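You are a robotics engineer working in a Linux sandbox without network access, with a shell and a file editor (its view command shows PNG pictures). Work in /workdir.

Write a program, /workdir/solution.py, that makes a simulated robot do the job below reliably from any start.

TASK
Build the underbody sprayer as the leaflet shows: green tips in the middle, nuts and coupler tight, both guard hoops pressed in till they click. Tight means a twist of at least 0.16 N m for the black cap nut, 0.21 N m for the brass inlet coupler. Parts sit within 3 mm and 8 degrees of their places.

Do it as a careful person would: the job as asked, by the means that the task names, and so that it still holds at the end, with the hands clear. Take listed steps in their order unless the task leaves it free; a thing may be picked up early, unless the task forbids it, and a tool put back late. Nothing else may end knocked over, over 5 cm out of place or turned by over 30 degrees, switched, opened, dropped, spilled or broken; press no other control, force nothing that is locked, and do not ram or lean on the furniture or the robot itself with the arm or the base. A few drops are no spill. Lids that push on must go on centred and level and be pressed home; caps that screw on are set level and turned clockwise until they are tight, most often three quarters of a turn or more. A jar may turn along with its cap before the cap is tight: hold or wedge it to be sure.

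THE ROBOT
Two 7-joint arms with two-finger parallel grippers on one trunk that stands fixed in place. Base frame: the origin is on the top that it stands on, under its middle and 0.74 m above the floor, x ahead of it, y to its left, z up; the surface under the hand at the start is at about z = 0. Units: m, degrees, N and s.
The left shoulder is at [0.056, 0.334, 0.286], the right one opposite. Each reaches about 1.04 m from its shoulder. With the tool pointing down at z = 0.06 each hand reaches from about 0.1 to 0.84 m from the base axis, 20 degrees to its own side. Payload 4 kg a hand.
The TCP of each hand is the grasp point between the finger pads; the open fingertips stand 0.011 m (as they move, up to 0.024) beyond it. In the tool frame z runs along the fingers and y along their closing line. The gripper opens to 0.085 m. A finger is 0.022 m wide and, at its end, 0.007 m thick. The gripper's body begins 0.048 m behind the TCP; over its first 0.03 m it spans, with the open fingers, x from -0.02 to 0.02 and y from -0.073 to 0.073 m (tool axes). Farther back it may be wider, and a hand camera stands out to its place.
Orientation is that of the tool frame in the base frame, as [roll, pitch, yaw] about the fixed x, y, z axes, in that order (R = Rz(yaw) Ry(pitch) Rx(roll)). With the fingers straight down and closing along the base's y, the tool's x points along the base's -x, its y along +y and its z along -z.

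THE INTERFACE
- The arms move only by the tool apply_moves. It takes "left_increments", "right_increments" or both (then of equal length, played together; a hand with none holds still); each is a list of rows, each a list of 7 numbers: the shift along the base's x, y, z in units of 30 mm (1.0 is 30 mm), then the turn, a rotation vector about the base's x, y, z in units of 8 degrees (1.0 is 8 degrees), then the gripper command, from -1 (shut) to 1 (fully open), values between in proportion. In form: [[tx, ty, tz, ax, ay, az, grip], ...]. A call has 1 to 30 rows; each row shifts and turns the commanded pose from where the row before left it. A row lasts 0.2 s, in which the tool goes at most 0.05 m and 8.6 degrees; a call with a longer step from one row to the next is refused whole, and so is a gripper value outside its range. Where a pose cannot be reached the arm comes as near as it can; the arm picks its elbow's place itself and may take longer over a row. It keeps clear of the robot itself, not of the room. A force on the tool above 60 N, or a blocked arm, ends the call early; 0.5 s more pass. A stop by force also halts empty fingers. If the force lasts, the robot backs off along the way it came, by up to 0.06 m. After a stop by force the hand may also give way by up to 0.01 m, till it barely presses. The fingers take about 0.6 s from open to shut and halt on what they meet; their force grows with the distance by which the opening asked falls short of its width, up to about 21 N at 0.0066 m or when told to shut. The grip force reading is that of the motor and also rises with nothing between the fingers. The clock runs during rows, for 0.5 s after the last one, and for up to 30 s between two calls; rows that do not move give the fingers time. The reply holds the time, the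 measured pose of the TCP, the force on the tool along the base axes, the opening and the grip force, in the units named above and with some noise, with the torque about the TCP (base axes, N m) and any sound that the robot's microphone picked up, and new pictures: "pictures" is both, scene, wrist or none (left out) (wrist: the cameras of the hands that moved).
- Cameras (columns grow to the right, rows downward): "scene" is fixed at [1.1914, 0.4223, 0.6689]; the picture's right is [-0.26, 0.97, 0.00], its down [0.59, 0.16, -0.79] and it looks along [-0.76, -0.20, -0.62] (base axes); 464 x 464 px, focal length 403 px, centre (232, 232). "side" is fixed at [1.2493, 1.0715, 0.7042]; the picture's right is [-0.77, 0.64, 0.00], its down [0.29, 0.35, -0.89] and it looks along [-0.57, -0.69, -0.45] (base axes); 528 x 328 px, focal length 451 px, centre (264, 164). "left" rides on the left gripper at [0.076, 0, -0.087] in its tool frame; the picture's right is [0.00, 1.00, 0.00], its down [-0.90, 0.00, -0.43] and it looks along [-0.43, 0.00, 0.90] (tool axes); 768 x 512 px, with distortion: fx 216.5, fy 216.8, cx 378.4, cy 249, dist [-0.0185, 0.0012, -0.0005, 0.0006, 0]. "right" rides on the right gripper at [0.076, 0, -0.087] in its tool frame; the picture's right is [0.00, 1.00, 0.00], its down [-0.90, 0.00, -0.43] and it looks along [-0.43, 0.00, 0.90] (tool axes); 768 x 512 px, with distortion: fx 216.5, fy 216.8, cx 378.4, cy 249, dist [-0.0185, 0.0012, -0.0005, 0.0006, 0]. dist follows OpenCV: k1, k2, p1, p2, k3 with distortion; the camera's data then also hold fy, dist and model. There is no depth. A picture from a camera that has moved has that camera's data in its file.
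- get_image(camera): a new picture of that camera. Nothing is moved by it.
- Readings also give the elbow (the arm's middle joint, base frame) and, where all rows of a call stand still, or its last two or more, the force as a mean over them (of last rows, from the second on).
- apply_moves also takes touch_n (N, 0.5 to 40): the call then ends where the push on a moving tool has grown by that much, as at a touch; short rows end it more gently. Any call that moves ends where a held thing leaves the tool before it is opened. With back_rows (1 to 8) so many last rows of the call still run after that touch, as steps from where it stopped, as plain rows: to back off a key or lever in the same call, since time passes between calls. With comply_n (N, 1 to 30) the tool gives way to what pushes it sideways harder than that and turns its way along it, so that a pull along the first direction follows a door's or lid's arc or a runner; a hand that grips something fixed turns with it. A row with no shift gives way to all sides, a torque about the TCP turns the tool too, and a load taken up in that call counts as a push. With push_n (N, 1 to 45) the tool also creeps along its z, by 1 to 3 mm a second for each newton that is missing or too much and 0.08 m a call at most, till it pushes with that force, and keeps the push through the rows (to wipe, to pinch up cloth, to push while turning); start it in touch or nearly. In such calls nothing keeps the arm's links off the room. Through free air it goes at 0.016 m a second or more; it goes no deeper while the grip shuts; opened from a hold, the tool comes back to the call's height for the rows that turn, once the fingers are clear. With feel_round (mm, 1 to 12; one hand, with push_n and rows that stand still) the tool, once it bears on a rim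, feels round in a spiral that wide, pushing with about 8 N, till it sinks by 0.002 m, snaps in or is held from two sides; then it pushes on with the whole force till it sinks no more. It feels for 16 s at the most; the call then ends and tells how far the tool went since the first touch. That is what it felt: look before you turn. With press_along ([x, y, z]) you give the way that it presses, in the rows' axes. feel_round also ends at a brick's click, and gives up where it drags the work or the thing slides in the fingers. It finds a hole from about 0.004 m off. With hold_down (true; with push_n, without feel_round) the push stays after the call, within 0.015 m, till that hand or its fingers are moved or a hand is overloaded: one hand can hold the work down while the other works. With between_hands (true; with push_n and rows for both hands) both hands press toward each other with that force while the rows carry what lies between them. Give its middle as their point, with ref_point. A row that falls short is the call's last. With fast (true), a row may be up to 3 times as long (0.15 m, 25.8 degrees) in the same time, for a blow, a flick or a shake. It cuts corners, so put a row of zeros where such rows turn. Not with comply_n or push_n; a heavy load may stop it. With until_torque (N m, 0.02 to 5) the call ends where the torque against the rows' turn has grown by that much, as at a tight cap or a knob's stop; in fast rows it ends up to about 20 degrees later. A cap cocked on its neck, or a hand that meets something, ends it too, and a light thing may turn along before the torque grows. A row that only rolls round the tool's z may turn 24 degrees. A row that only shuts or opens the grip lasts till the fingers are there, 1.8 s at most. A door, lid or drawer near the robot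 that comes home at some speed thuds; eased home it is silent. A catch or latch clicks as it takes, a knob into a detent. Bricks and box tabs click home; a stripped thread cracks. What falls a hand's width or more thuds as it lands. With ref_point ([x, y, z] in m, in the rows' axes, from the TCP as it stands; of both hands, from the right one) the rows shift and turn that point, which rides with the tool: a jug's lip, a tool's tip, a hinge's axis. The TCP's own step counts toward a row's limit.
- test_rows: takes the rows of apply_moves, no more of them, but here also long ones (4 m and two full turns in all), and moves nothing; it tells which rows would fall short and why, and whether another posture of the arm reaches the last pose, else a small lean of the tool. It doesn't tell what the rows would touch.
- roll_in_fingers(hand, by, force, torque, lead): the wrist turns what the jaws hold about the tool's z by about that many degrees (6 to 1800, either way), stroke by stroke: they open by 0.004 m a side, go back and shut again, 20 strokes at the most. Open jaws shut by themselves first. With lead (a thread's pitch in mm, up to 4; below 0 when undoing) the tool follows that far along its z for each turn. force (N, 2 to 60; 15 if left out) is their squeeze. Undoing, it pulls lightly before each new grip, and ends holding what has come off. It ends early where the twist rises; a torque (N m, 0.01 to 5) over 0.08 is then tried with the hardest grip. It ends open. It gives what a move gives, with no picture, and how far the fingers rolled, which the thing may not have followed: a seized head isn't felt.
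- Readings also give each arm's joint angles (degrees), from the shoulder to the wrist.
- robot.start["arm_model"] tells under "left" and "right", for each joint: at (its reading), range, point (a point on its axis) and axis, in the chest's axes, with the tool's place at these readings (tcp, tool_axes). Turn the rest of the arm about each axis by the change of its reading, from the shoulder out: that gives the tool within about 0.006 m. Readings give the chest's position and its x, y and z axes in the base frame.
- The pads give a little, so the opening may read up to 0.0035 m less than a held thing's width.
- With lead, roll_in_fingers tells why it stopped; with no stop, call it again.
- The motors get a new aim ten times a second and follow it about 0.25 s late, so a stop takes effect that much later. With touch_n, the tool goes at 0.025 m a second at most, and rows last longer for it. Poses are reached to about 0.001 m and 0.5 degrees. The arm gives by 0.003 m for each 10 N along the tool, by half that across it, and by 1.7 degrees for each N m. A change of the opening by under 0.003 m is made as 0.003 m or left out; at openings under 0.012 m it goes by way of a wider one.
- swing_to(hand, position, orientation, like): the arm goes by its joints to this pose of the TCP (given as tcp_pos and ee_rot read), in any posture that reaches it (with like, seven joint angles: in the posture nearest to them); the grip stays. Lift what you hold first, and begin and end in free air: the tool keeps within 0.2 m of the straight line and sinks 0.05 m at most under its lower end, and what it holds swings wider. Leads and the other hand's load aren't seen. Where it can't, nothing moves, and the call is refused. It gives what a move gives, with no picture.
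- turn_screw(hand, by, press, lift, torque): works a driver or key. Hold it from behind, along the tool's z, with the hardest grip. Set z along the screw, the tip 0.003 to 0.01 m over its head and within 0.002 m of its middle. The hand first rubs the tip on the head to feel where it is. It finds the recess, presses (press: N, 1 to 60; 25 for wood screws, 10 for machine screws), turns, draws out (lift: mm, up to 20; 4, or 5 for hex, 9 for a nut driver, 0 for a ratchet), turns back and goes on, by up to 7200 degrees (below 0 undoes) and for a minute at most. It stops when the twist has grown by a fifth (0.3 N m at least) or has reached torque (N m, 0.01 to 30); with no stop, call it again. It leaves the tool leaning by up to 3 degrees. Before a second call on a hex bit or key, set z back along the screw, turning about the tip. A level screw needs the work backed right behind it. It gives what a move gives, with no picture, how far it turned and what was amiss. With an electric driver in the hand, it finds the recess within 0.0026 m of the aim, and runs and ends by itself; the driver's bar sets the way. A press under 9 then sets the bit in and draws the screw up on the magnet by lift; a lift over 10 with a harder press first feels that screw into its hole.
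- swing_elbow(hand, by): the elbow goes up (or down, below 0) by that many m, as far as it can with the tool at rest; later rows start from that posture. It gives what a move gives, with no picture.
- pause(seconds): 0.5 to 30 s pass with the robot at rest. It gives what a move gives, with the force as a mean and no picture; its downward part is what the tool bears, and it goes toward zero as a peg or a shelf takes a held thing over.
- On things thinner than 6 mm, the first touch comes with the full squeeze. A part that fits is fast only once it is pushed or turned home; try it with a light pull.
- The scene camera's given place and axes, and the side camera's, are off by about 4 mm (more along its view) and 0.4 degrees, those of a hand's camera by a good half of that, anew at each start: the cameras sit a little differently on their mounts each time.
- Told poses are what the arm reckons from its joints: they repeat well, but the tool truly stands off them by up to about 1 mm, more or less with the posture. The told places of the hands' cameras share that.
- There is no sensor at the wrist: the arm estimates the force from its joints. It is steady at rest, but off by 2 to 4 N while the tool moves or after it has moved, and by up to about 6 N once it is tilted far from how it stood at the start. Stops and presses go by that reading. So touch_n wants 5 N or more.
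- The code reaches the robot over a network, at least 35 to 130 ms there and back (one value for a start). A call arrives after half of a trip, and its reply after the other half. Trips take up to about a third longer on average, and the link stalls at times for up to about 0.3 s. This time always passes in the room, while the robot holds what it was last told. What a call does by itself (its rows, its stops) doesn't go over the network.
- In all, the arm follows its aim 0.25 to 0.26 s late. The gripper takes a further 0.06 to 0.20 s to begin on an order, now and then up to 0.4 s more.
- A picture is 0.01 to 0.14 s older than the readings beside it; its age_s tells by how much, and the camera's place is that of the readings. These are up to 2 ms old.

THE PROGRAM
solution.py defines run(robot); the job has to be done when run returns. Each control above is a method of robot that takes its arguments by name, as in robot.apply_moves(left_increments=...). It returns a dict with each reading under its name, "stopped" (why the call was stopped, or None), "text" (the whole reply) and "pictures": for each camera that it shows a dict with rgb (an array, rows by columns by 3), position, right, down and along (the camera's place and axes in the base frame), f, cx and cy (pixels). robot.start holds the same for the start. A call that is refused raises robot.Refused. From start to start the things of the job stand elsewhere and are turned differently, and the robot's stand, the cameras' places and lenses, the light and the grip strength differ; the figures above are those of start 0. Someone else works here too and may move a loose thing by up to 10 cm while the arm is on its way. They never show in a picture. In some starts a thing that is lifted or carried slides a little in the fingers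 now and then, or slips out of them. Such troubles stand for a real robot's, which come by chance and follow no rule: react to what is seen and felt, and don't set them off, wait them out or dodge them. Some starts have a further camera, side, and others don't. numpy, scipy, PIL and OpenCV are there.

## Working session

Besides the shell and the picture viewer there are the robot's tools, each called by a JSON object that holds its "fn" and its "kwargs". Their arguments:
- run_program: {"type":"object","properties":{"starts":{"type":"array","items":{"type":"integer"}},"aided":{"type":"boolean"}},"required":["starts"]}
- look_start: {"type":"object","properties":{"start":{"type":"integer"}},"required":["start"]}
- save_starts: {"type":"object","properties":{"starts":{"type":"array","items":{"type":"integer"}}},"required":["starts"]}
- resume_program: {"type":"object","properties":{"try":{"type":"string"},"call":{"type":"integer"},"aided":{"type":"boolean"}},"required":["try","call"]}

Start 0 reads:
time_s: 0.0
left_tcp_pos: [0.438, 0.3221, 0.2634]
left_ee_rot: [180.0, 0.1, -179.9]
left_ft_force: [0.0, 0.0, 0.0]
left_moment: [0.0, 0.0, 0.0]
left_grip_width: 0.0852
left_gripper_force: 0.0
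left_joint angles: [-48.4, 27.9, -72.3, 99.6, 27.8, 73.1, 149.6]
left_elbow: [0.18, 0.48, 0.6601]
right_tcp_pos: [0.3744, -0.0375, 0.2775]
right_ee_rot: [180.0, 0.0, 180.0]
right_ft_force: [0.0, 0.0, 0.0]
right_moment: [0.0, 0.0, 0.0]
right_grip_width: 0.0852
right_gripper_force: 0.1
right_joint angles: [37.7, 18.4, -6.8, 90.0, 2.3, 71.8, 135.1]
right_elbow: [0.168, -0.2541, 0.6851]
chest position: [0.0001, -0.0, 0.2857]
chest axes: [[1.0, 0.0004, 0.0], [-0.0004, 1.0, 0.0], [0.0, 0.0, 1.0]]
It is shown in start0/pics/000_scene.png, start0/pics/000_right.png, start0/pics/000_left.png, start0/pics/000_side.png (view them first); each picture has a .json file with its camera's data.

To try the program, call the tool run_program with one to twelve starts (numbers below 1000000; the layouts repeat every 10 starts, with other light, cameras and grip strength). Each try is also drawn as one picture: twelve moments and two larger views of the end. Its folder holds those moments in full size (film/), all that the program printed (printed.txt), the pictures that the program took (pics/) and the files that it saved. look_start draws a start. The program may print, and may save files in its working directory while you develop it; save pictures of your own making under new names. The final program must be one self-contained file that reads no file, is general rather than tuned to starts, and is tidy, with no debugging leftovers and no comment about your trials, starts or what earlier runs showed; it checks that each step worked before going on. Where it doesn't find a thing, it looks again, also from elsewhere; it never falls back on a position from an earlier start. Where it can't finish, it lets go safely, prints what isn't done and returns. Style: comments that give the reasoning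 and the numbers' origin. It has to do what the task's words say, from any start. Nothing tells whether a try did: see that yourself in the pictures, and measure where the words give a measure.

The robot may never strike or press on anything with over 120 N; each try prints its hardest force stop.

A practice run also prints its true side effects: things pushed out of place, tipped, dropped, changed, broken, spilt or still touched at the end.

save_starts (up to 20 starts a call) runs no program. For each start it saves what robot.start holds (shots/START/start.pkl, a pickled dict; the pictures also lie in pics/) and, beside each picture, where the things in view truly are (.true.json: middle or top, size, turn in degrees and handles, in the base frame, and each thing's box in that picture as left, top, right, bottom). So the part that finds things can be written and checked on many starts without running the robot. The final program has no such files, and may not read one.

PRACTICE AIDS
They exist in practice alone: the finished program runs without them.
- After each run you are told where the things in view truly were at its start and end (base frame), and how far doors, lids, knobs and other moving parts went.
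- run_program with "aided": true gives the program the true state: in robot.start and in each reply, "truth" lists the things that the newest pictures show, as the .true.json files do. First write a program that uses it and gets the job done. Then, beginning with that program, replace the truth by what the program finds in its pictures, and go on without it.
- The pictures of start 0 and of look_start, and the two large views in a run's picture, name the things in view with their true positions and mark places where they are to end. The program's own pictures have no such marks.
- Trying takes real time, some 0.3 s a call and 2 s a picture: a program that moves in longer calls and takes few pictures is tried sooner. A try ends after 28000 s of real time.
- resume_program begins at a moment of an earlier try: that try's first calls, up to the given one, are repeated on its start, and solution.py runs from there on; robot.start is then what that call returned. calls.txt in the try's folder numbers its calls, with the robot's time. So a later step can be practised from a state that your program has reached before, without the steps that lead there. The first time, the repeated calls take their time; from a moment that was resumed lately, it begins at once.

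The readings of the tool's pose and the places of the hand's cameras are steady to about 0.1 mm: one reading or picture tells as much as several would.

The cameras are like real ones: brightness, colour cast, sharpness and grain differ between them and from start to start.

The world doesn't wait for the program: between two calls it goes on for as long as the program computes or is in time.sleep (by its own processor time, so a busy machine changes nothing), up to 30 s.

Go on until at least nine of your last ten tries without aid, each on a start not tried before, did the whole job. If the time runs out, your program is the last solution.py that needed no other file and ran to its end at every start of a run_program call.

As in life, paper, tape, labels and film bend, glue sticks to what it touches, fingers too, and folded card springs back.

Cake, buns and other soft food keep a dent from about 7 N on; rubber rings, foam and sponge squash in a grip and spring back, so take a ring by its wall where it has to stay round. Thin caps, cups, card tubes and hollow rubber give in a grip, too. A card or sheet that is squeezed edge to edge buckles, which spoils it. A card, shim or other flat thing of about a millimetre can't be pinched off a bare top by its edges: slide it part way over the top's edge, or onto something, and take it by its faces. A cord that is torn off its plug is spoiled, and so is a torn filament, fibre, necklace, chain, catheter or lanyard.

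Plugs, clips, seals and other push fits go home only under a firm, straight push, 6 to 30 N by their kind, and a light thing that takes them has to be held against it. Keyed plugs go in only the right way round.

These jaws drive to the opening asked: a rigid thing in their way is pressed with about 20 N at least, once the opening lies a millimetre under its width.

```bash
cd /workdir; ls -laR . | head -60; nproc; free -g; python3 -c "import cv2, scipy, numpy; print(cv2.__version__, scipy.__version__, numpy.__version__)"; python3 --version; pip list 2>/dev/null
```

```text
.:
total 16
drwxr-xr-x  4 agent agent 4096 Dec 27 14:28 .
drwxr-xr-x 22 root  root  4096 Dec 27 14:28 ..
drwxr-xr-x  2 agent agent 4096 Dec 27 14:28 pics
drwxr-xr-x  3 agent agent 4096 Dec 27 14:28 start0

./pics:
total 8
drwxr-xr-x 2 agent agent 4096 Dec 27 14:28 .
drwxr-xr-x 4 agent agent 4096 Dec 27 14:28 ..

./start0:
total 12
drwxr-xr-x 3 agent agent 4096 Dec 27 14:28 .
drwxr-xr-x 4 agent agent 4096 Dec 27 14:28 ..
drwxr-xr-x 2 agent agent 4096 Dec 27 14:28 pics

./start0/pics:
total 2192
drwxr-xr-x 2 agent agent   4096 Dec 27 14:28 .
drwxr-xr-x 3 agent agent   4096 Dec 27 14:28 ..
-rw-r--r-- 1 agent agent    275 Jan  1  1970 000_left.json
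-rw-r--r-- 1 agent agent 700648 Jan  1  1970 000_left.png
-rw-r--r-- 1 agent agent    272 Jan  1  1970 000_right.json
-rw-r--r-- 1 agent agent 705450 Jan  1  1970 000_right.png
-rw-r--r-- 1 agent agent    195 Jan  1  1970 000_scene.json
-rw-r--r-- 1 agent agent 458403 Jan  1  1970 000_scene.png
-rw-r--r-- 1 agent agent    198 Jan  1  1970 000_side.json
-rw-r--r-- 1 agent agent 348007 Jan  1  1970 000_side.png
2
               total        used        free      shared  buff/cache   available
Mem:               3           0           3           0           0           3
Swap:              0           0           0
4.12.0 1.16.1 2.3.5
Python 3.13.15
```

View /workdir/start0/pics/000_scene.png

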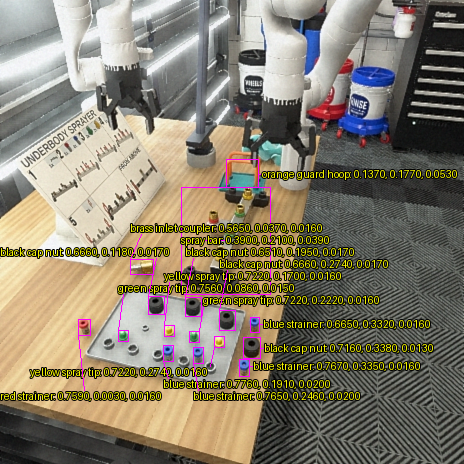

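View /workdir/start0/pics/000_right.png

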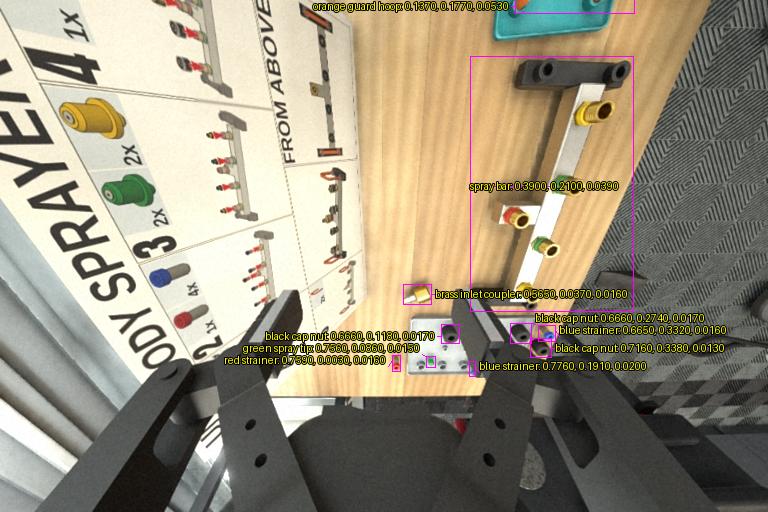

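View /workdir/start0/pics/000_left.png

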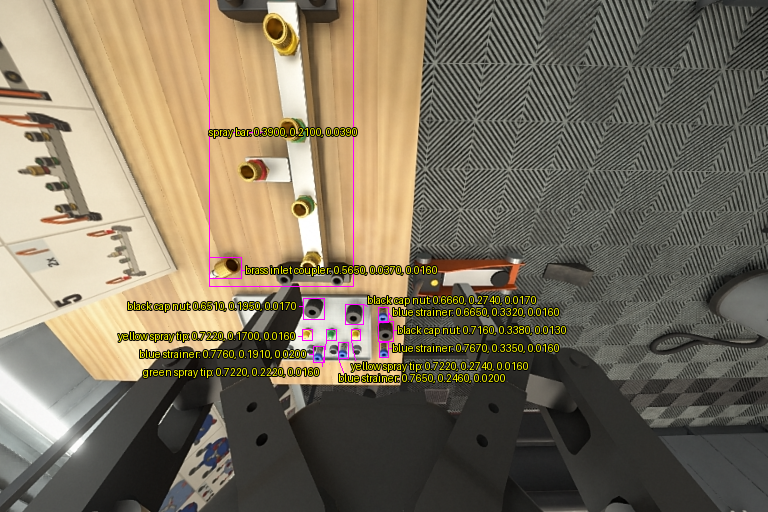

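View /workdir/start0/pics/000_side.png

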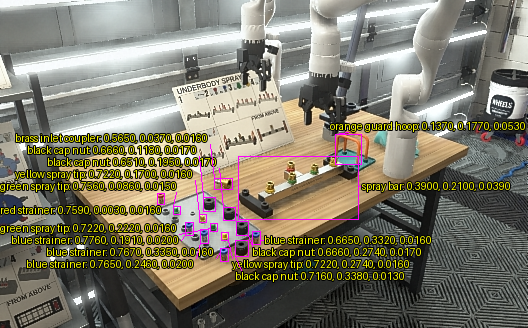

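{"fn": "save_starts", "kwargs": {"starts": [0,1,2,3,4,5,6,7,8,9,10,11,12,13,14,15,16,17,18,19]}}

```text
shots/0: start.pkl, pics/000_scene.true.json, pics/000_right.true.json, pics/000_left.true.json, pics/000_side.true.json
shots/1: start.pkl, pics/000_scene.true.json, pics/000_right.true.json, pics/000_left.true.json, pics/000_side.true.json
shots/2: start.pkl, pics/000_scene.true.json, pics/000_right.true.json, pics/000_left.true.json, pics/000_side.true.json
shots/3: start.pkl, pics/000_scene.true.json, pics/000_right.true.json, pics/000_left.true.json, pics/000_side.true.json
start 4: the simulator could not run this start; take another
shots/5: start.pkl, pics/000_scene.true.json, pics/000_right.true.json, pics/000_left.true.json, pics/000_side.true.json
shots/6: start.pkl, pics/000_scene.true.json, pics/000_right.true.json, pics/000_left.true.json, pics/000_side.true.json
shots/7: start.pkl, pics/000_scene.true.json, pics/000_right.true.json, pics/000_left.true.json, pics/000_side.true.json
shots/8: start.pkl, pics/000_scene.true.json, pics/000_right.true.json, pics/000_left.true.json, pics/000_side.true.json
shots/9: start.pkl, pics/000_scene.true.json, pics/000_right.true.json, pics/000_left.true.json, pics/000_side.true.json
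shots/10: start.pkl, pics/000_scene.true.json, pics/000_right.true.json, pics/000_left.true.json, pics/000_side.true.json
shots/11: start.pkl, pics/000_scene.true.json, pics/000_right.true.json, pics/000_left.true.json, pics/000_side.true.json
shots/12: start.pkl, pics/000_scene.true.json, pics/000_right.true.json, pics/000_left.true.json, pics/000_side.true.json
shots/13: start.pkl, pics/000_scene.true.json, pics/000_right.true.json, pics/000_left.true.json, pics/000_side.true.json
shots/14: start.pkl, pics/000_scene.true.json, pics/000_right.true.json, pics/000_left.true.json, pics/000_side.true.json
shots/15: start.pkl, pics/000_scene.true.json, pics/000_right.true.json, pics/000_left.true.json, pics/000_side.true.json
shots/16: start.pkl, pics/000_scene.true.json, pics/000_right.true.json, pics/000_left.true.json, pics/000_side.true.json
shots/17: start.pkl, pics/000_scene.true.json, pics/000_right.true.json, pics/000_left.true.json, pics/000_side.true.json
shots/18: start.pkl, pics/000_scene.true.json, pics/000_right.true.json, pics/000_left.true.json, pics/000_side.true.json
shots/19: start.pkl, pics/000_scene.true.json, pics/000_right.true.json, pics/000_left.true.json, pics/000_side.true.json
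```

```bash
cd /workdir; cat start0/pics/*.json; ls -R shots | head -40
```

```text
{"position": [0.3623, 0.3216, 0.3497], "right": [-0.0019, 1.0, -0.0007], "down": [0.9012, 0.0019, 0.4334], "along": [0.4334, 0.0003, -0.9012], "f": 216.5, "cx": 378.4, "cy": 249.0, "fy": 216.8, "dist": [-0.0185, 0.0012, -0.0005, 0.0006, 0], "model": "radial", "age_s": 0.044}{"position": [0.2982, -0.037, 0.3663], "right": [-0.001, 1.0, 0.0001], "down": [0.902, 0.0008, 0.4317], "along": [0.4317, 0.0005, -0.9021], "f": 216.5, "cx": 378.4, "cy": 249.0, "fy": 216.8, "dist": [-0.0185, 0.0012, -0.0005, 0.0006, 0], "model": "radial", "age_s": 0.023}{"position": [1.1914, 0.4223, 0.6689], "right": [-0.255, 0.967, 0.0], "down": [0.5947, 0.1568, -0.7885], "along": [-0.7624, -0.201, -0.6151], "f": 403.1, "cx": 232.0, "cy": 232.0, "age_s": 0.015}{"position": [1.2493, 1.0715, 0.7042], "right": [-0.7691, 0.6391, 0.0], "down": [0.2883, 0.3469, -0.8925], "along": [-0.5704, -0.6865, -0.4511], "f": 450.6, "cx": 264.0, "cy": 164.0, "age_s": 0.014}shots:
0
1
10
11
12
13
14
15
16
17
18
19
2
3
5
6
7
8
9

shots/0:
pics
start.pkl

shots/0/pics:
000_left.json
000_left.png
000_left.true.json
000_right.json
000_right.png
000_right.true.json
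000_scene.json
000_scene.png
000_scene.true.json
000_side.json
000_side.png
000_side.true.json

shots/1:
```

```bash
cd /workdir; python3 -c "
import pickle,json
d=pickle.load(open('shots/0/start.pkl','rb'))
for k,v in d.items():
    if k=='pictures':
        for c,p in v.items(): print(c,{a:(b if a!='rgb' else b.shape) for a,b in p.items()})
    else: print(k,':',v)
"; cat shots/0/pics/000_scene.true.json
```

```text
stopped : None
text : time_s: 0.0
left_tcp_pos: [0.438, 0.3221, 0.2634]
left_ee_rot: [180.0, 0.1, -179.9]
left_ft_force: [0.0, 0.0, 0.0]
left_moment: [0.0, 0.0, 0.0]
left_grip_width: 0.0852
left_gripper_force: 0.0
left_joint angles: [-48.4, 27.9, -72.3, 99.6, 27.8, 73.1, 149.6]
left_elbow: [0.18, 0.48, 0.6601]
right_tcp_pos: [0.3744, -0.0375, 0.2775]
right_ee_rot: [180.0, 0.0, 180.0]
right_ft_force: [0.0, 0.0, 0.0]
right_moment: [0.0, 0.0, 0.0]
right_grip_width: 0.0852
right_gripper_force: 0.1
right_joint angles: [37.7, 18.4, -6.8, 90.0, 2.3, 71.8, 135.1]
right_elbow: [0.168, -0.2541, 0.6851]
chest position: [0.0001, -0.0, 0.2857]
chest axes: [[1.0, 0.0004, 0.0], [-0.0004, 1.0, 0.0], [0.0, 0.0, 1.0]]
time_s : 0.0
left_tcp_pos : [0.438, 0.3221, 0.2634]
left_ee_rot : [180.0, 0.1, -179.9]
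left_ft_force : [0.0, 0.0, 0.0]
left_moment : [0.0, 0.0, 0.0]
left_grip_width : 0.0852
left_gripper_force : 0.0
left_joint angles : [-48.4, 27.9, -72.3, 99.6, 27.8, 73.1, 149.6]
left_elbow : [0.18, 0.48, 0.6601]
right_tcp_pos : [0.3744, -0.0375, 0.2775]
right_ee_rot : [180.0, 0.0, 180.0]
right_ft_force : [0.0, 0.0, 0.0]
right_moment : [0.0, 0.0, 0.0]
right_grip_width : 0.0852
right_gripper_force : 0.1
right_joint angles : [37.7, 18.4, -6.8, 90.0, 2.3, 71.8, 135.1]
right_elbow : [0.168, -0.2541, 0.6851]
chest position : [0.0001, -0.0, 0.2857]
chest axes : [[1.0, 0.0004, 0.0], [-0.0004, 1.0, 0.0], [0.0, 0.0, 1.0]]
scene {'position': array([1.1914, 0.4223, 0.6689]), 'right': array([-0.255,  0.967,  0.   ]), 'down': array([ 0.5947,  0.1568, -0.7885]), 'along': array([-0.7624, -0.201 , -0.6151]), 'f': 403.1, 'cx': 232.0, 'cy': 232.0, 'age_s': 0.015, 'rgb': (464, 464, 3)}
right {'position': array([ 0.2982, -0.037 ,  0.3663]), 'right': array([-1.e-03,  1.e+00,  1.e-04]), 'down': array([9.020e-01, 8.000e-04, 4.317e-01]), 'along': array([ 4.317e-01,  5.000e-04, -9.021e-01]), 'f': 216.5, 'cx': 378.4, 'cy': 249.0, 'fy': 216.8, 'dist': array([-0.0185,  0.0012, -0.0005,  0.0006,  0.    ]), 'model': 'radial', 'age_s': 0.023, 'rgb': (512, 768, 3)}
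left {'position': array([0.3623, 0.3216, 0.3497]), 'right': array([-1.9e-03,  1.0e+00, -7.0e-04]), 'down': array([0.9012, 0.0019, 0.4334]), 'along': array([ 4.334e-01,  3.000e-04, -9.012e-01]), 'f': 216.5, 'cx': 378.4, 'cy': 249.0, 'fy': 216.8, 'dist': array([-0.0185,  0.0012, -0.0005,  0.0006,  0.    ]), 'model': 'radial', 'age_s': 0.044, 'rgb': (512, 768, 3)}
side {'position': array([1.2493, 1.0715, 0.7042]), 'right': array([-0.7691,  0.6391,  0.    ]), 'down': array([ 0.2883,  0.3469, -0.8925]), 'along': array([-0.5704, -0.6865, -0.4511]), 'f': 450.6, 'cx': 264.0, 'cy': 164.0, 'age_s': 0.014, 'rgb': (328, 528, 3)}
arm_model : {'left': {'at': [-48.41, 27.92, -72.29, 99.6, 27.8, 73.14, 149.59], 'range': [[-175.0, 175.0], [-126.0, 126.0], [-175.0, 175.0], [2.0, 145.0], [-175.0, 175.0], [-117.0, 117.0], [-175.0, 175.0]], 'point': [[0.06, 0.33, -0.1283], [0.056, 0.3336, 0.0], [0.1166, 0.4115, 0.1859], [0.1799, 0.4798, 0.3747], [0.35, 0.3737, 0.3175], [0.4375, 0.3223, 0.287], [0.4378, 0.3221, 0.1196]], 'axis': [[0.0, 0.0, -1.0], [-0.7479, 0.6639, 0.0], [0.3108, 0.3502, 0.8836], [0.3313, 0.8314, -0.446], [0.8265, -0.4838, -0.2878], [0.5053, 0.863, 0.0006], [0.0024, -0.0006, -1.0]], 'slides': [False, False, False, False, False, False, False], 'tcp': [0.4382, 0.322, -0.0225], 'tool_axes': [[-1.0, -0.0011, -0.0023], [-0.0011, 1.0, -0.0007], [0.0024, -0.0006, -1.0]]}, 'right': {'at': [37.74, 18.37, -6.84, 89.99, 2.27, 71.76, 135.07], 'range': [[-175.0, 175.0], [-126.0, 126.0], [-175.0, 175.0], [2.0, 145.0], [-175.0, 175.0], [-117.0, 117.0], [-175.0, 175.0]], 'point': [[0.06, -0.33, -0.1283], [0.0633, -0.3343, 0.0], [0.1196, -0.2987, 0.1997], [0.1676, -0.2536, 0.3996], [0.3033, -0.1092, 0.3347], [0.3744, -0.038, 0.3016], [0.3743, -0.0378, 0.1341]], 'axis': [[0.0, 0.0, 1.0], [-0.6121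, 0.7908, 0.0], [-0.2492, -0.1929, -0.9491], [-0.6971, 0.716, 0.0375], [-0.6723, -0.671, 0.3127], [-0.7064, 0.7078, -0.0001], [-0.0003, -0.0002, 1.0]], 'slides': [False, False, False, False, False, False, False], 'tcp': [0.3744, -0.0378, -0.0079], 'tool_axes': [[-1.0, -0.0003, -0.0003], [-0.0003, 1.0, 0.0002], [0.0003, 0.0002, -1.0]]}}
{"time_s": 0.0, "things": [{"name": "spray bar", "centre": [0.39, 0.21, 0.039], "size": [0.382, 0.132, 0.078], "yaw": 179.0, "tilt": 0, "foot_top_z": [0.0, 0.078], "box": [181, 187, 270, 294]}, {"name": "blue strainer", "centre": [0.767, 0.335, 0.016], "size": [0.019, 0.019, 0.031], "yaw": 61.0, "tilt": 0, "foot_top_z": [0.0, 0.031], "box": [239, 359, 249, 376]}, {"name": "yellow spray tip", "centre": [0.722, 0.274, 0.016], "size": [0.019, 0.019, 0.022], "yaw": -90.0, "tilt": 0, "foot_top_z": [0.005, 0.027], "box": [214, 336, 224, 347]}, {"name": "blue strainer", "centre": [0.665, 0.332, 0.016], "size": [0.019, 0.019, 0.031], "yaw": 132.0, "tilt": 0, "foot_top_z": [0.0, 0.031], "box": [250, 317, 259, 332]}, {"name": "green spray tip", "centre": [0.722, 0.222, 0.016], "size": [0.019, 0.019, 0.022], "yaw": -90.0, "tilt": 0, "foot_top_z": [0.005, 0.027], "box": [189, 331, 199, 342]}, {"name": "blue strainer", "centre": [0.776, 0.191, 0.02], "size": [0.019, 0.019, 0.031], "yaw": -173.0, "tilt": 0, "foot_top_z": [0.004, 0.035], "box": [163, 345, 173, 361]}, {"name": "green spray tip", "centre": [0.756, 0.086, 0.015], "size": [0.019, 0.019, 0.022], "yaw": -4.0, "tilt": 0, "foot_top_z": [0.004, 0.026], "box": [118, 330, 128, 341]}, {"name": "blue strainer", "centre": [0.765, 0.246, 0.02], "size": [0.019, 0.019, 0.031], "yaw": 151.0, "tilt": 0, "foot_top_z": [0.004, 0.035], "box": [193, 347, 203, 363]}, {"name": "yellow spray tip", "centre": [0.722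, 0.17, 0.016], "size": [0.019, 0.019, 0.022], "yaw": -90.0, "tilt": 0, "foot_top_z": [0.005, 0.027], "box": [164, 325, 174, 336]}, {"name": "red strainer", "centre": [0.759, 0.003, 0.016], "size": [0.019, 0.019, 0.031], "yaw": 93.0, "tilt": 0, "foot_top_z": [0.0, 0.031], "box": [78, 319, 90, 335]}, {"name": "black cap nut", "centre": [0.666, 0.274, 0.017], "size": [0.032, 0.032, 0.025], "yaw": -90.0, "tilt": 0, "foot_top_z": [0.004, 0.029], "box": [219, 310, 235, 330]}, {"name": "black cap nut", "centre": [0.716, 0.338, 0.013], "size": [0.032, 0.032, 0.025], "yaw": 39.0, "tilt": 0, "foot_top_z": [0.0, 0.025], "box": [243, 337, 260, 358]}, {"name": "black cap nut", "centre": [0.651, 0.195, 0.017], "size": [0.032, 0.032, 0.025], "yaw": -46.0, "tilt": 0, "foot_top_z": [0.004, 0.029], "box": [185, 297, 201, 316]}, {"name": "black cap nut", "centre": [0.666, 0.118, 0.017], "size": [0.032, 0.032, 0.025], "yaw": -90.0, "tilt": 0, "foot_top_z": [0.004, 0.029], "box": [148, 296, 164, 314]}, {"name": "brass inlet coupler", "centre": [0.565, 0.037, 0.016], "size": [0.032, 0.032, 0.052], "yaw": -64.0, "tilt": 90, "foot_top_z": [0.0, 0.032], "box": [130, 259, 153, 274]}, {"name": "orange guard hoop", "centre": [0.137, 0.177, 0.053], "size": [0.01, 0.103, 0.098], "yaw": -175.0, "tilt": 0, "foot_top_z": [0.004, 0.102], "box": [226, 159, 258, 187]}]}
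```

```bash
cd /workdir; mkdir -p v; python3 -c "
from PIL import Image
ims=[Image.open(f'shots/{i}/pics/000_scene.png') for i in [0,1,2,3,14,5,6,7,8,9]]
print([i.size for i in ims])
W=max(i.size[0] for i in ims);H=max(i.size[1] for i in ims)
o=Image.new('RGB',(W*4,H*3))
for k,i in enumerate(ims): o.paste(i,((k%4)*W,(k//4)*H))
o.save('v/scenes.png')
"
```

```text
[(464, 464), (464, 464), (464, 464), (464, 464), (464, 464), (464, 464), (464, 464), (464, 464), (464, 464), (464, 464)]
```

View /workdir/v/scenes.png

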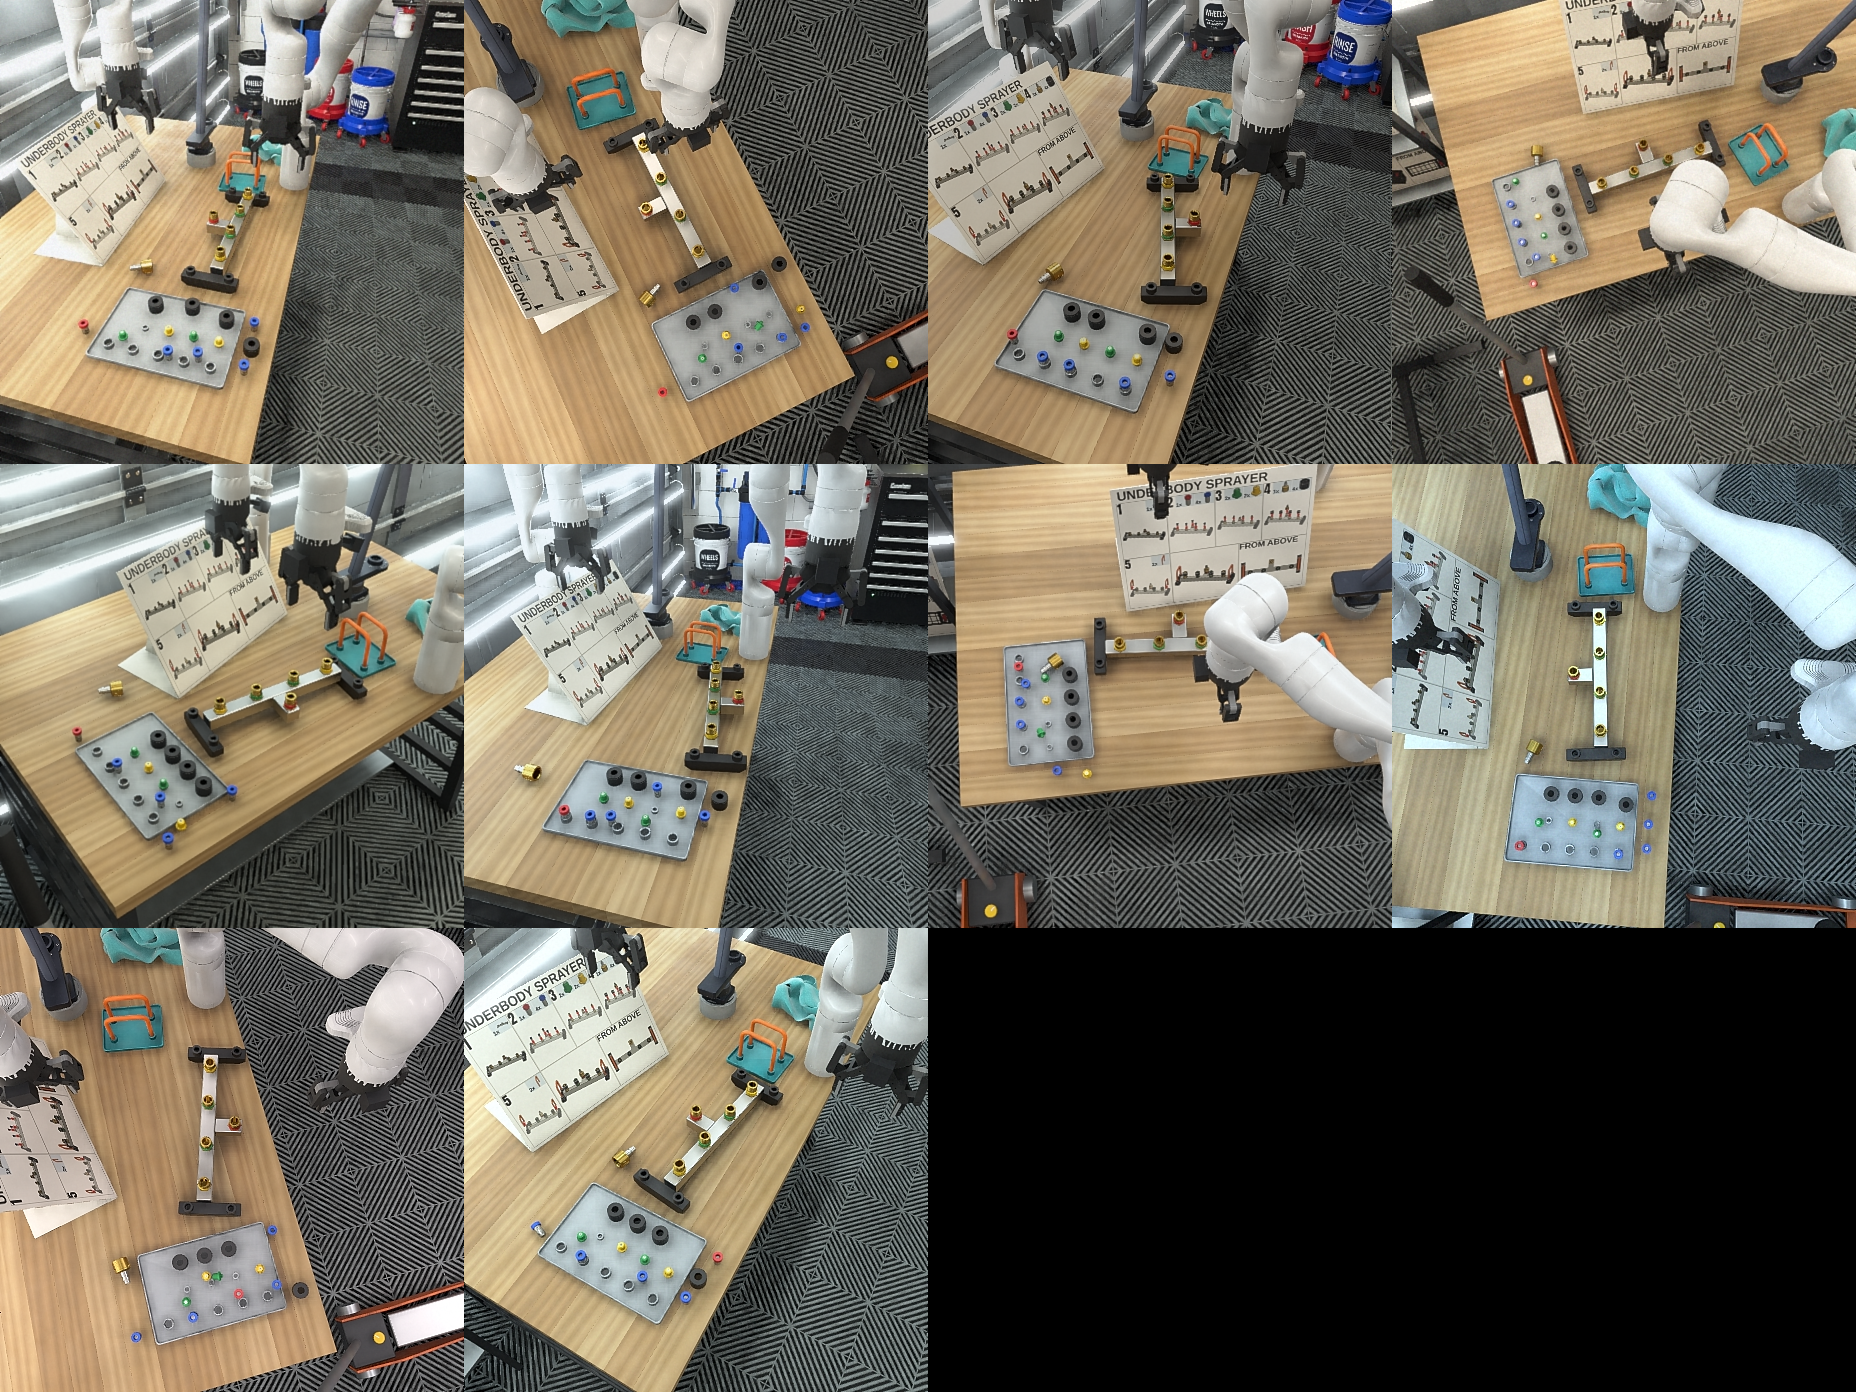

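```bash
cd /workdir; cat > truth_list.py <<'E'
import json,glob,sys,pickle
def things(s):
    out={}
    for f in glob.glob(f'shots/{s}/pics/*.true.json'):
        for t in json.load(open(f))['things']:
            out[(t['name'],tuple(t['centre']))]=t
    return sorted(out.values(),key=lambda t:t['name'])
if __name__=='__main__':
  for s in sys.argv[1:]:
    d=pickle.load(open(f'shots/{s}/start.pkl','rb'))
    print('== start',s,'L',d['left_tcp_pos'],d['left_ee_rot'],'R',d['right_tcp_pos'],d['right_ee_rot'],list(d['pictures']), d['arm_model']['left']['point'][0], d['chest position'])
    for t in things(s): print('  ',t['name'],t['centre'],t['yaw'],t['tilt'],t['foot_top_z'], {k:v for k,v in t.items() if k not in ('name','centre','yaw','tilt','foot_top_z','size','box')} or '')
E
python3 truth_list.py 0 1 2 3 14 5 6 7 8 9
```

```text
== start 0 L [0.438, 0.3221, 0.2634] [180.0, 0.1, -179.9] R [0.3744, -0.0375, 0.2775] [180.0, 0.0, 180.0] ['scene', 'right', 'left', 'side'] [0.06, 0.33, -0.1283] [0.0001, -0.0, 0.2857]
   black cap nut [0.666, 0.274, 0.017] -90.0 0 [0.004, 0.029] 
   black cap nut [0.716, 0.338, 0.013] 39.0 0 [0.0, 0.025] 
   black cap nut [0.651, 0.195, 0.017] -46.0 0 [0.004, 0.029] 
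   black cap nut [0.666, 0.118, 0.017] -90.0 0 [0.004, 0.029] 
   blue strainer [0.767, 0.335, 0.016] 61.0 0 [0.0, 0.031] 
   blue strainer [0.665, 0.332, 0.016] 132.0 0 [0.0, 0.031] 
   blue strainer [0.776, 0.191, 0.02] -173.0 0 [0.004, 0.035] 
   blue strainer [0.765, 0.246, 0.02] 151.0 0 [0.004, 0.035] 
   brass inlet coupler [0.565, 0.037, 0.016] -64.0 90 [0.0, 0.032] 
   green spray tip [0.722, 0.222, 0.016] -90.0 0 [0.005, 0.027] 
   green spray tip [0.756, 0.086, 0.015] -4.0 0 [0.004, 0.026] 
   orange guard hoop [0.137, 0.177, 0.053] -175.0 0 [0.004, 0.102] 
   red strainer [0.759, 0.003, 0.016] 93.0 0 [0.0, 0.031] 
   spray bar [0.39, 0.21, 0.039] 179.0 0 [0.0, 0.078] 
   yellow spray tip [0.722, 0.274, 0.016] -90.0 0 [0.005, 0.027] 
   yellow spray tip [0.722, 0.17, 0.016] -90.0 0 [0.005, 0.027] 
== start 1 L [0.3866, 0.25, 0.3376] [-180.0, 0.1, -180.0] R [0.3759, -0.0151, 0.36] [-180.0, 0.0, -180.0] ['scene', 'right', 'left', 'side'] [0.06, 0.33, -0.1283] [-0.0001, -0.0, 0.2857]
   black cap nut [0.635, 0.343, 0.013] 124.0 0 [0.0, 0.025] 
   black cap nut [0.652, 0.285, 0.017] 163.0 0 [0.004, 0.029] 
   black cap nut [0.666, 0.17, 0.017] -90.0 0 [0.004, 0.029] 
   black cap nut [0.666, 0.118, 0.017] -90.0 0 [0.004, 0.029] 
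   blue strainer [0.778, 0.274, 0.02] -90.0 0 [0.004, 0.035] 
   blue strainer [0.64, 0.23, 0.02] 53.0 0 [0.004, 0.035] 
   blue strainer [0.781, 0.328, 0.016] -93.0 0 [0.0, 0.031] 
   blue strainer [0.756, 0.181, 0.02] 62.0 0 [0.004, 0.035] 
   brass inlet coupler [0.571, 0.063, 0.016] 113.0 90 [0.0, 0.032] 
   green spray tip [0.734, 0.243, 0.012] -154.0 105 [0.001, 0.024] 
   green spray tip [0.743, 0.102, 0.015] 158.0 0 [0.004, 0.026] 
   orange guard hoop [0.138, 0.147, 0.053] 171.0 0 [0.004, 0.102] 
   red strainer [0.769, -0.004, 0.016] -65.0 0 [0.0, 0.031] 
   spray bar [0.405, 0.18, 0.039] -179.0 0 [0.0, 0.078] 
   yellow spray tip [0.743, 0.34, 0.011] 161.0 0 [0.0, 0.022] 
   yellow spray tip [0.722, 0.17, 0.016] -90.0 0 [0.005, 0.027] 
== start 2 L [0.4991, 0.4078, 0.2621] [180.0, 0.0, 180.0] R [0.3736, -0.0443, 0.3536] [-180.0, 0.0, -180.0] ['scene', 'right', 'left', 'side'] [0.06, 0.33, -0.1283] [0.0001, 0.0, 0.2856]
   black cap nut [0.666, 0.274, 0.017] -90.0 0 [0.004, 0.029] 
   black cap nut [0.666, 0.325, 0.013] -90.0 0 [0.0, 0.025] 
   black cap nut [0.666, 0.17, 0.017] -90.0 0 [0.004, 0.029] 
   black cap nut [0.666, 0.118, 0.017] -90.0 0 [0.004, 0.029] 
   blue strainer [0.778, 0.274, 0.02] -90.0 0 [0.004, 0.035] 
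   blue strainer [0.739, 0.342, 0.016] -130.0 0 [0.0, 0.031] 
   blue strainer [0.778, 0.17, 0.02] -90.0 0 [0.004, 0.035] 
   blue strainer [0.778, 0.118, 0.02] -90.0 0 [0.004, 0.035] 
   brass inlet coupler [0.595, 0.03, 0.016] -23.0 90 [0.0, 0.032] 
   green spray tip [0.722, 0.222, 0.016] -90.0 0 [0.005, 0.027] 
   green spray tip [0.722, 0.118, 0.016] -90.0 0 [0.005, 0.027] 
   orange guard hoop [0.14, 0.162, 0.053] 177.0 0 [0.004, 0.102] 
   red strainer [0.755, 0.043, 0.02] -135.0 0 [0.004, 0.035] 
   spray bar [0.392, 0.236, 0.039] 18.0 0 [0.0, 0.078] 
   yellow spray tip [0.722, 0.274, 0.016] -90.0 0 [0.005, 0.027] 
   yellow spray tip [0.722, 0.17, 0.016] -90.0 0 [0.005, 0.027] 
== start 3 L [0.4605, 0.3442, 0.3117] [-179.6, 0.0, -179.9] R [0.3741, -0.039, 0.2968] [-180.0, 0.0, 180.0] ['scene', 'right', 'left', 'side'] [0.06, 0.33, -0.1283] [0.0002, -0.0001, 0.2858]
   black cap nut [0.664, 0.264, 0.017] -88.0 0 [0.004, 0.029] 
   black cap nut [0.666, 0.212, 0.017] -88.0 0 [0.004, 0.029] 
   black cap nut [0.668, 0.16, 0.017] -88.0 0 [0.004, 0.029] 
   black cap nut [0.669, 0.108, 0.017] -88.0 0 [0.004, 0.029] 
   blue strainer [0.752, 0.263, 0.02] 4.0 0 [0.004, 0.035] 
   blue strainer [0.778, 0.216, 0.02] -88.0 0 [0.004, 0.035] 
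   blue strainer [0.78, 0.164, 0.02] -88.0 0 [0.004, 0.035] 
   blue strainer [0.781, 0.112, 0.02] -88.0 0 [0.004, 0.035] 
   brass inlet coupler [0.684, 0.005, 0.017] -97.0 88 [0.0, 0.034] 
   green spray tip [0.722, 0.214, 0.016] -88.0 0 [0.005, 0.027] 
   green spray tip [0.756, 0.053, 0.015] 22.0 0 [0.004, 0.026] 
   orange guard hoop [0.144, 0.173, 0.053] -167.0 0 [0.004, 0.102] 
   red strainer [0.778, 0.326, 0.016] 24.0 0 [0.0, 0.031] 
   spray bar [0.41, 0.117, 0.039] -177.0 0 [0.0, 0.078] 
   yellow spray tip [0.714, 0.279, 0.015] -168.0 66 [-0.001, 0.03] 
   yellow spray tip [0.724, 0.162, 0.016] -88.0 0 [0.005, 0.027] 
== start 14 L [0.4521, 0.301, 0.3368] [179.8, 0.0, -180.0] R [0.3755, -0.0176, 0.2627] [-179.9, 0.0, -180.0] ['scene', 'right', 'left', 'side'] [0.06, 0.33, -0.1283] [-0.0001, -0.0001, 0.2859]
   black cap nut [0.666, 0.274, 0.017] -90.0 0 [0.004, 0.029] 
   black cap nut [0.666, 0.222, 0.017] -90.0 0 [0.004, 0.029] 
   black cap nut [0.666, 0.17, 0.017] -90.0 0 [0.004, 0.029] 
   black cap nut [0.666, 0.118, 0.017] -90.0 0 [0.004, 0.029] 
   blue strainer [0.787, 0.338, 0.016] -14.0 0 [0.0, 0.031] 
   blue strainer [0.75, 0.256, 0.02] -116.0 0 [0.004, 0.035] 
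   blue strainer [0.769, 0.135, 0.02] -27.0 0 [0.004, 0.035] 
   blue strainer [0.635, 0.321, 0.016] -28.0 0 [0.0, 0.031] 
   brass inlet coupler [0.665, -0.077, 0.016] -24.0 90 [0.0, 0.032] 
   green spray tip [0.722, 0.222, 0.016] -90.0 0 [0.005, 0.027] 
   green spray tip [0.722, 0.118, 0.016] -90.0 0 [0.005, 0.027] 
   orange guard hoop [0.154, 0.162, 0.053] 173.0 0 [0.004, 0.102] 
   red strainer [0.788, 0.007, 0.016] 8.0 0 [0.0, 0.031] 
   spray bar [0.408, 0.187, 0.039] -9.0 0 [0.0, 0.078] 
   yellow spray tip [0.747, 0.317, 0.011] 8.0 0 [0.0, 0.022] 
   yellow spray tip [0.722, 0.17, 0.016] -90.0 0 [0.005, 0.027] 
== start 5 L [0.4763, 0.4717, 0.3231] [180.0, 0.0, 180.0] R [0.3728, -0.0503, 0.2968] [-180.0, 0.0, -180.0] ['scene', 'right', 'left', 'side'] [0.06, 0.33, -0.1283] [0.0, 0.0, 0.2859]
   black cap nut [0.666, 0.274, 0.017] -90.0 0 [0.004, 0.029] 
   black cap nut [0.674, 0.339, 0.013] 132.0 0 [0.0, 0.025] 
   black cap nut [0.666, 0.17, 0.017] -90.0 0 [0.004, 0.029] 
   black cap nut [0.666, 0.118, 0.017] -90.0 0 [0.004, 0.029] 
   blue strainer [0.684, 0.216, 0.02] 35.0 0 [0.004, 0.035] 
   blue strainer [0.728, 0.321, 0.016] -60.0 0 [0.0, 0.031] 
   blue strainer [0.77, 0.155, 0.02] 90.0 0 [0.004, 0.035] 
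   blue strainer [0.778, 0.118, 0.02] -90.0 0 [0.004, 0.035] 
   brass inlet coupler [0.693, -0.069, 0.016] -95.0 90 [0.0, 0.032] 
   green spray tip [0.754, 0.215, 0.015] -86.0 0 [0.004, 0.026] 
   green spray tip [0.722, 0.118, 0.016] -90.0 0 [0.005, 0.027] 
   orange guard hoop [0.139, 0.176, 0.053] 174.0 0 [0.004, 0.102] 
   red strainer [0.778, 0.066, 0.02] -90.0 0 [0.004, 0.035] 
   spray bar [0.401, 0.284, 0.039] 9.0 0 [0.0, 0.078] 
   yellow spray tip [0.722, 0.274, 0.016] -90.0 0 [0.005, 0.027] 
   yellow spray tip [0.722, 0.17, 0.016] -90.0 0 [0.005, 0.027] 
== start 6 L [0.376, 0.266, 0.342] [-179.9, 0.0, -179.9] R [0.4446, -0.1166, 0.3337] [180.0, 0.0, -180.0] ['scene', 'right', 'left', 'side'] [0.06, 0.33, -0.1283] [0.0002, 0.0001, 0.286]
   black cap nut [0.666, 0.274, 0.017] -90.0 0 [0.004, 0.029] 
   black cap nut [0.666, 0.222, 0.017] -90.0 0 [0.004, 0.029] 
   black cap nut [0.666, 0.17, 0.017] -90.0 0 [0.004, 0.029] 
   black cap nut [0.666, 0.118, 0.017] -90.0 0 [0.004, 0.029] 
   blue strainer [0.707, 0.33, 0.016] 89.0 0 [0.0, 0.031] 
   blue strainer [0.778, 0.222, 0.02] -90.0 0 [0.004, 0.035] 
   blue strainer [0.778, 0.17, 0.02] -90.0 0 [0.004, 0.035] 
   blue strainer [0.762, 0.132, 0.02] -152.0 0 [0.004, 0.035] 
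   brass inlet coupler [0.707, 0.091, 0.02] 123.0 90 [-0.003, 0.043] 
   green spray tip [0.739, 0.242, 0.012] 155.0 105 [-0.001, 0.026] 
   green spray tip [0.722, 0.119, 0.016] -90.0 0 [0.005, 0.027] 
   orange guard hoop [0.153, 0.158, 0.053] -171.0 0 [0.004, 0.102] 
   red strainer [0.776, 0.091, 0.02] 32.0 0 [0.004, 0.035] 
   spray bar [0.416, 0.072, 0.039] 176.0 0 [0.0, 0.078] 
   yellow spray tip [0.646, 0.341, 0.011] 131.0 0 [0.0, 0.022] 
   yellow spray tip [0.722, 0.17, 0.016] -90.0 0 [0.005, 0.027] 
== start 7 L [0.4721, 0.5223, 0.3499] [-180.0, 0.0, -180.0] R [0.3727, -0.048, 0.3378] [-179.9, -0.1, -180.0] ['scene', 'right', 'left', 'side'] [0.06, 0.33, -0.1283] [-0.0001, 0.0001, 0.2858]
   black cap nut [0.576, 0.282, 0.017] -57.0 0 [0.004, 0.029] 
   black cap nut [0.566, 0.222, 0.017] -90.0 0 [0.004, 0.029] 
   black cap nut [0.566, 0.17, 0.017] -90.0 0 [0.004, 0.029] 
   black cap nut [0.566, 0.118, 0.017] -90.0 0 [0.004, 0.029] 
   blue strainer [0.678, 0.274, 0.02] -90.0 0 [0.004, 0.035] 
   blue strainer [0.662, 0.332, 0.016] 1.0 0 [0.0, 0.031] 
   blue strainer [0.553, 0.336, 0.016] 114.0 0 [0.0, 0.031] 
   blue strainer [0.613, 0.333, 0.016] 76.0 0 [0.0, 0.031] 
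   brass inlet coupler [0.48, 0.062, 0.016] -20.0 90 [0.0, 0.032] 
   green spray tip [0.641, 0.225, 0.015] 109.0 0 [0.004, 0.026] 
   green spray tip [0.628, 0.098, 0.015] 108.0 0 [0.004, 0.026] 
   orange guard hoop [0.043, 0.191, 0.053] -172.0 0 [0.004, 0.102] 
   red strainer [0.678, 0.066, 0.02] -90.0 0 [0.004, 0.035] 
   spray bar [0.295, 0.188, 0.039] -174.0 0 [0.0, 0.078] 
   yellow spray tip [0.622, 0.274, 0.016] -90.0 0 [0.005, 0.027] 
   yellow spray tip [0.622, 0.17, 0.016] -90.0 0 [0.005, 0.027] 
== start 8 L [0.5031, 0.4687, 0.3105] [-180.0, 0.1, 179.9] R [0.3762, 0.0007, 0.3333] [-180.0, 0.0, 180.0] ['scene', 'right', 'left', 'side'] [0.06, 0.33, -0.1283] [0.0001, 0.0001, 0.2858]
   black cap nut [0.785, 0.342, 0.013] 6.0 0 [0.0, 0.025] 
   black cap nut [0.666, 0.222, 0.017] -90.0 0 [0.004, 0.029] 
   black cap nut [0.666, 0.17, 0.017] -90.0 0 [0.004, 0.029] 
   black cap nut [0.666, 0.118, 0.017] -90.0 0 [0.004, 0.029] 
   blue strainer [0.761, 0.297, 0.02] 65.0 0 [0.004, 0.035] 
   blue strainer [0.653, 0.32, 0.016] 69.0 0 [0.0, 0.031] 
   blue strainer [0.785, 0.0, 0.016] -60.0 0 [0.0, 0.031] 
   blue strainer [0.778, 0.118, 0.02] -90.0 0 [0.004, 0.035] 
   brass inlet coupler [0.653, 0.0, 0.016] 8.0 90 [0.0, 0.032] 
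   green spray tip [0.713, 0.186, 0.012] 120.0 105 [-0.001, 0.026] 
   green spray tip [0.746, 0.111, 0.015] -84.0 0 [0.004, 0.026] 
   orange guard hoop [0.136, 0.134, 0.053] 170.0 0 [0.004, 0.102] 
   red strainer [0.758, 0.218, 0.02] 171.0 0 [0.004, 0.035] 
   spray bar [0.405, 0.258, 0.039] -17.0 0 [0.0, 0.078] 
   yellow spray tip [0.722, 0.274, 0.016] -90.0 0 [0.005, 0.027] 
   yellow spray tip [0.707, 0.163, 0.015] 143.0 0 [0.004, 0.026] 
== start 9 L [0.4055, 0.4664, 0.297] [180.0, 0.0, 180.0] R [0.3741, -0.0374, 0.3269] [180.0, 0.0, -180.0] ['scene', 'right', 'left', 'side'] [0.06, 0.33, -0.1283] [0.0002, 0.0001, 0.2858]
   black cap nut [0.705, 0.328, 0.013] -89.0 0 [0.0, 0.025] 
   black cap nut [0.666, 0.222, 0.017] -90.0 0 [0.004, 0.029] 
   black cap nut [0.666, 0.17, 0.017] -90.0 0 [0.004, 0.029] 
   black cap nut [0.666, 0.118, 0.017] -90.0 0 [0.004, 0.029] 
   blue strainer [0.75, 0.328, 0.016] 102.0 0 [0.0, 0.031] 
   blue strainer [0.756, 0.24, 0.02] 12.0 0 [0.004, 0.035] 
   blue strainer [0.77, 0.005, 0.009] 166.0 83 [-0.007, 0.024] 
   blue strainer [0.778, 0.118, 0.02] -90.0 0 [0.004, 0.035] 
   brass inlet coupler [0.541, 0.059, 0.016] 167.0 90 [0.0, 0.032] 
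   green spray tip [0.722, 0.222, 0.016] -90.0 0 [0.005, 0.027] 
   green spray tip [0.742, 0.089, 0.015] 19.0 0 [0.004, 0.026] 
   orange guard hoop [0.152, 0.185, 0.053] 174.0 0 [0.004, 0.102] 
   red strainer [0.655, 0.342, 0.016] 137.0 0 [0.0, 0.031] 
   spray bar [0.404, 0.198, 0.039] 172.0 0 [0.0, 0.078] 
   yellow spray tip [0.722, 0.274, 0.016] -90.0 0 [0.005, 0.027] 
   yellow spray tip [0.722, 0.17, 0.016] -90.0 0 [0.005, 0.027] 
```

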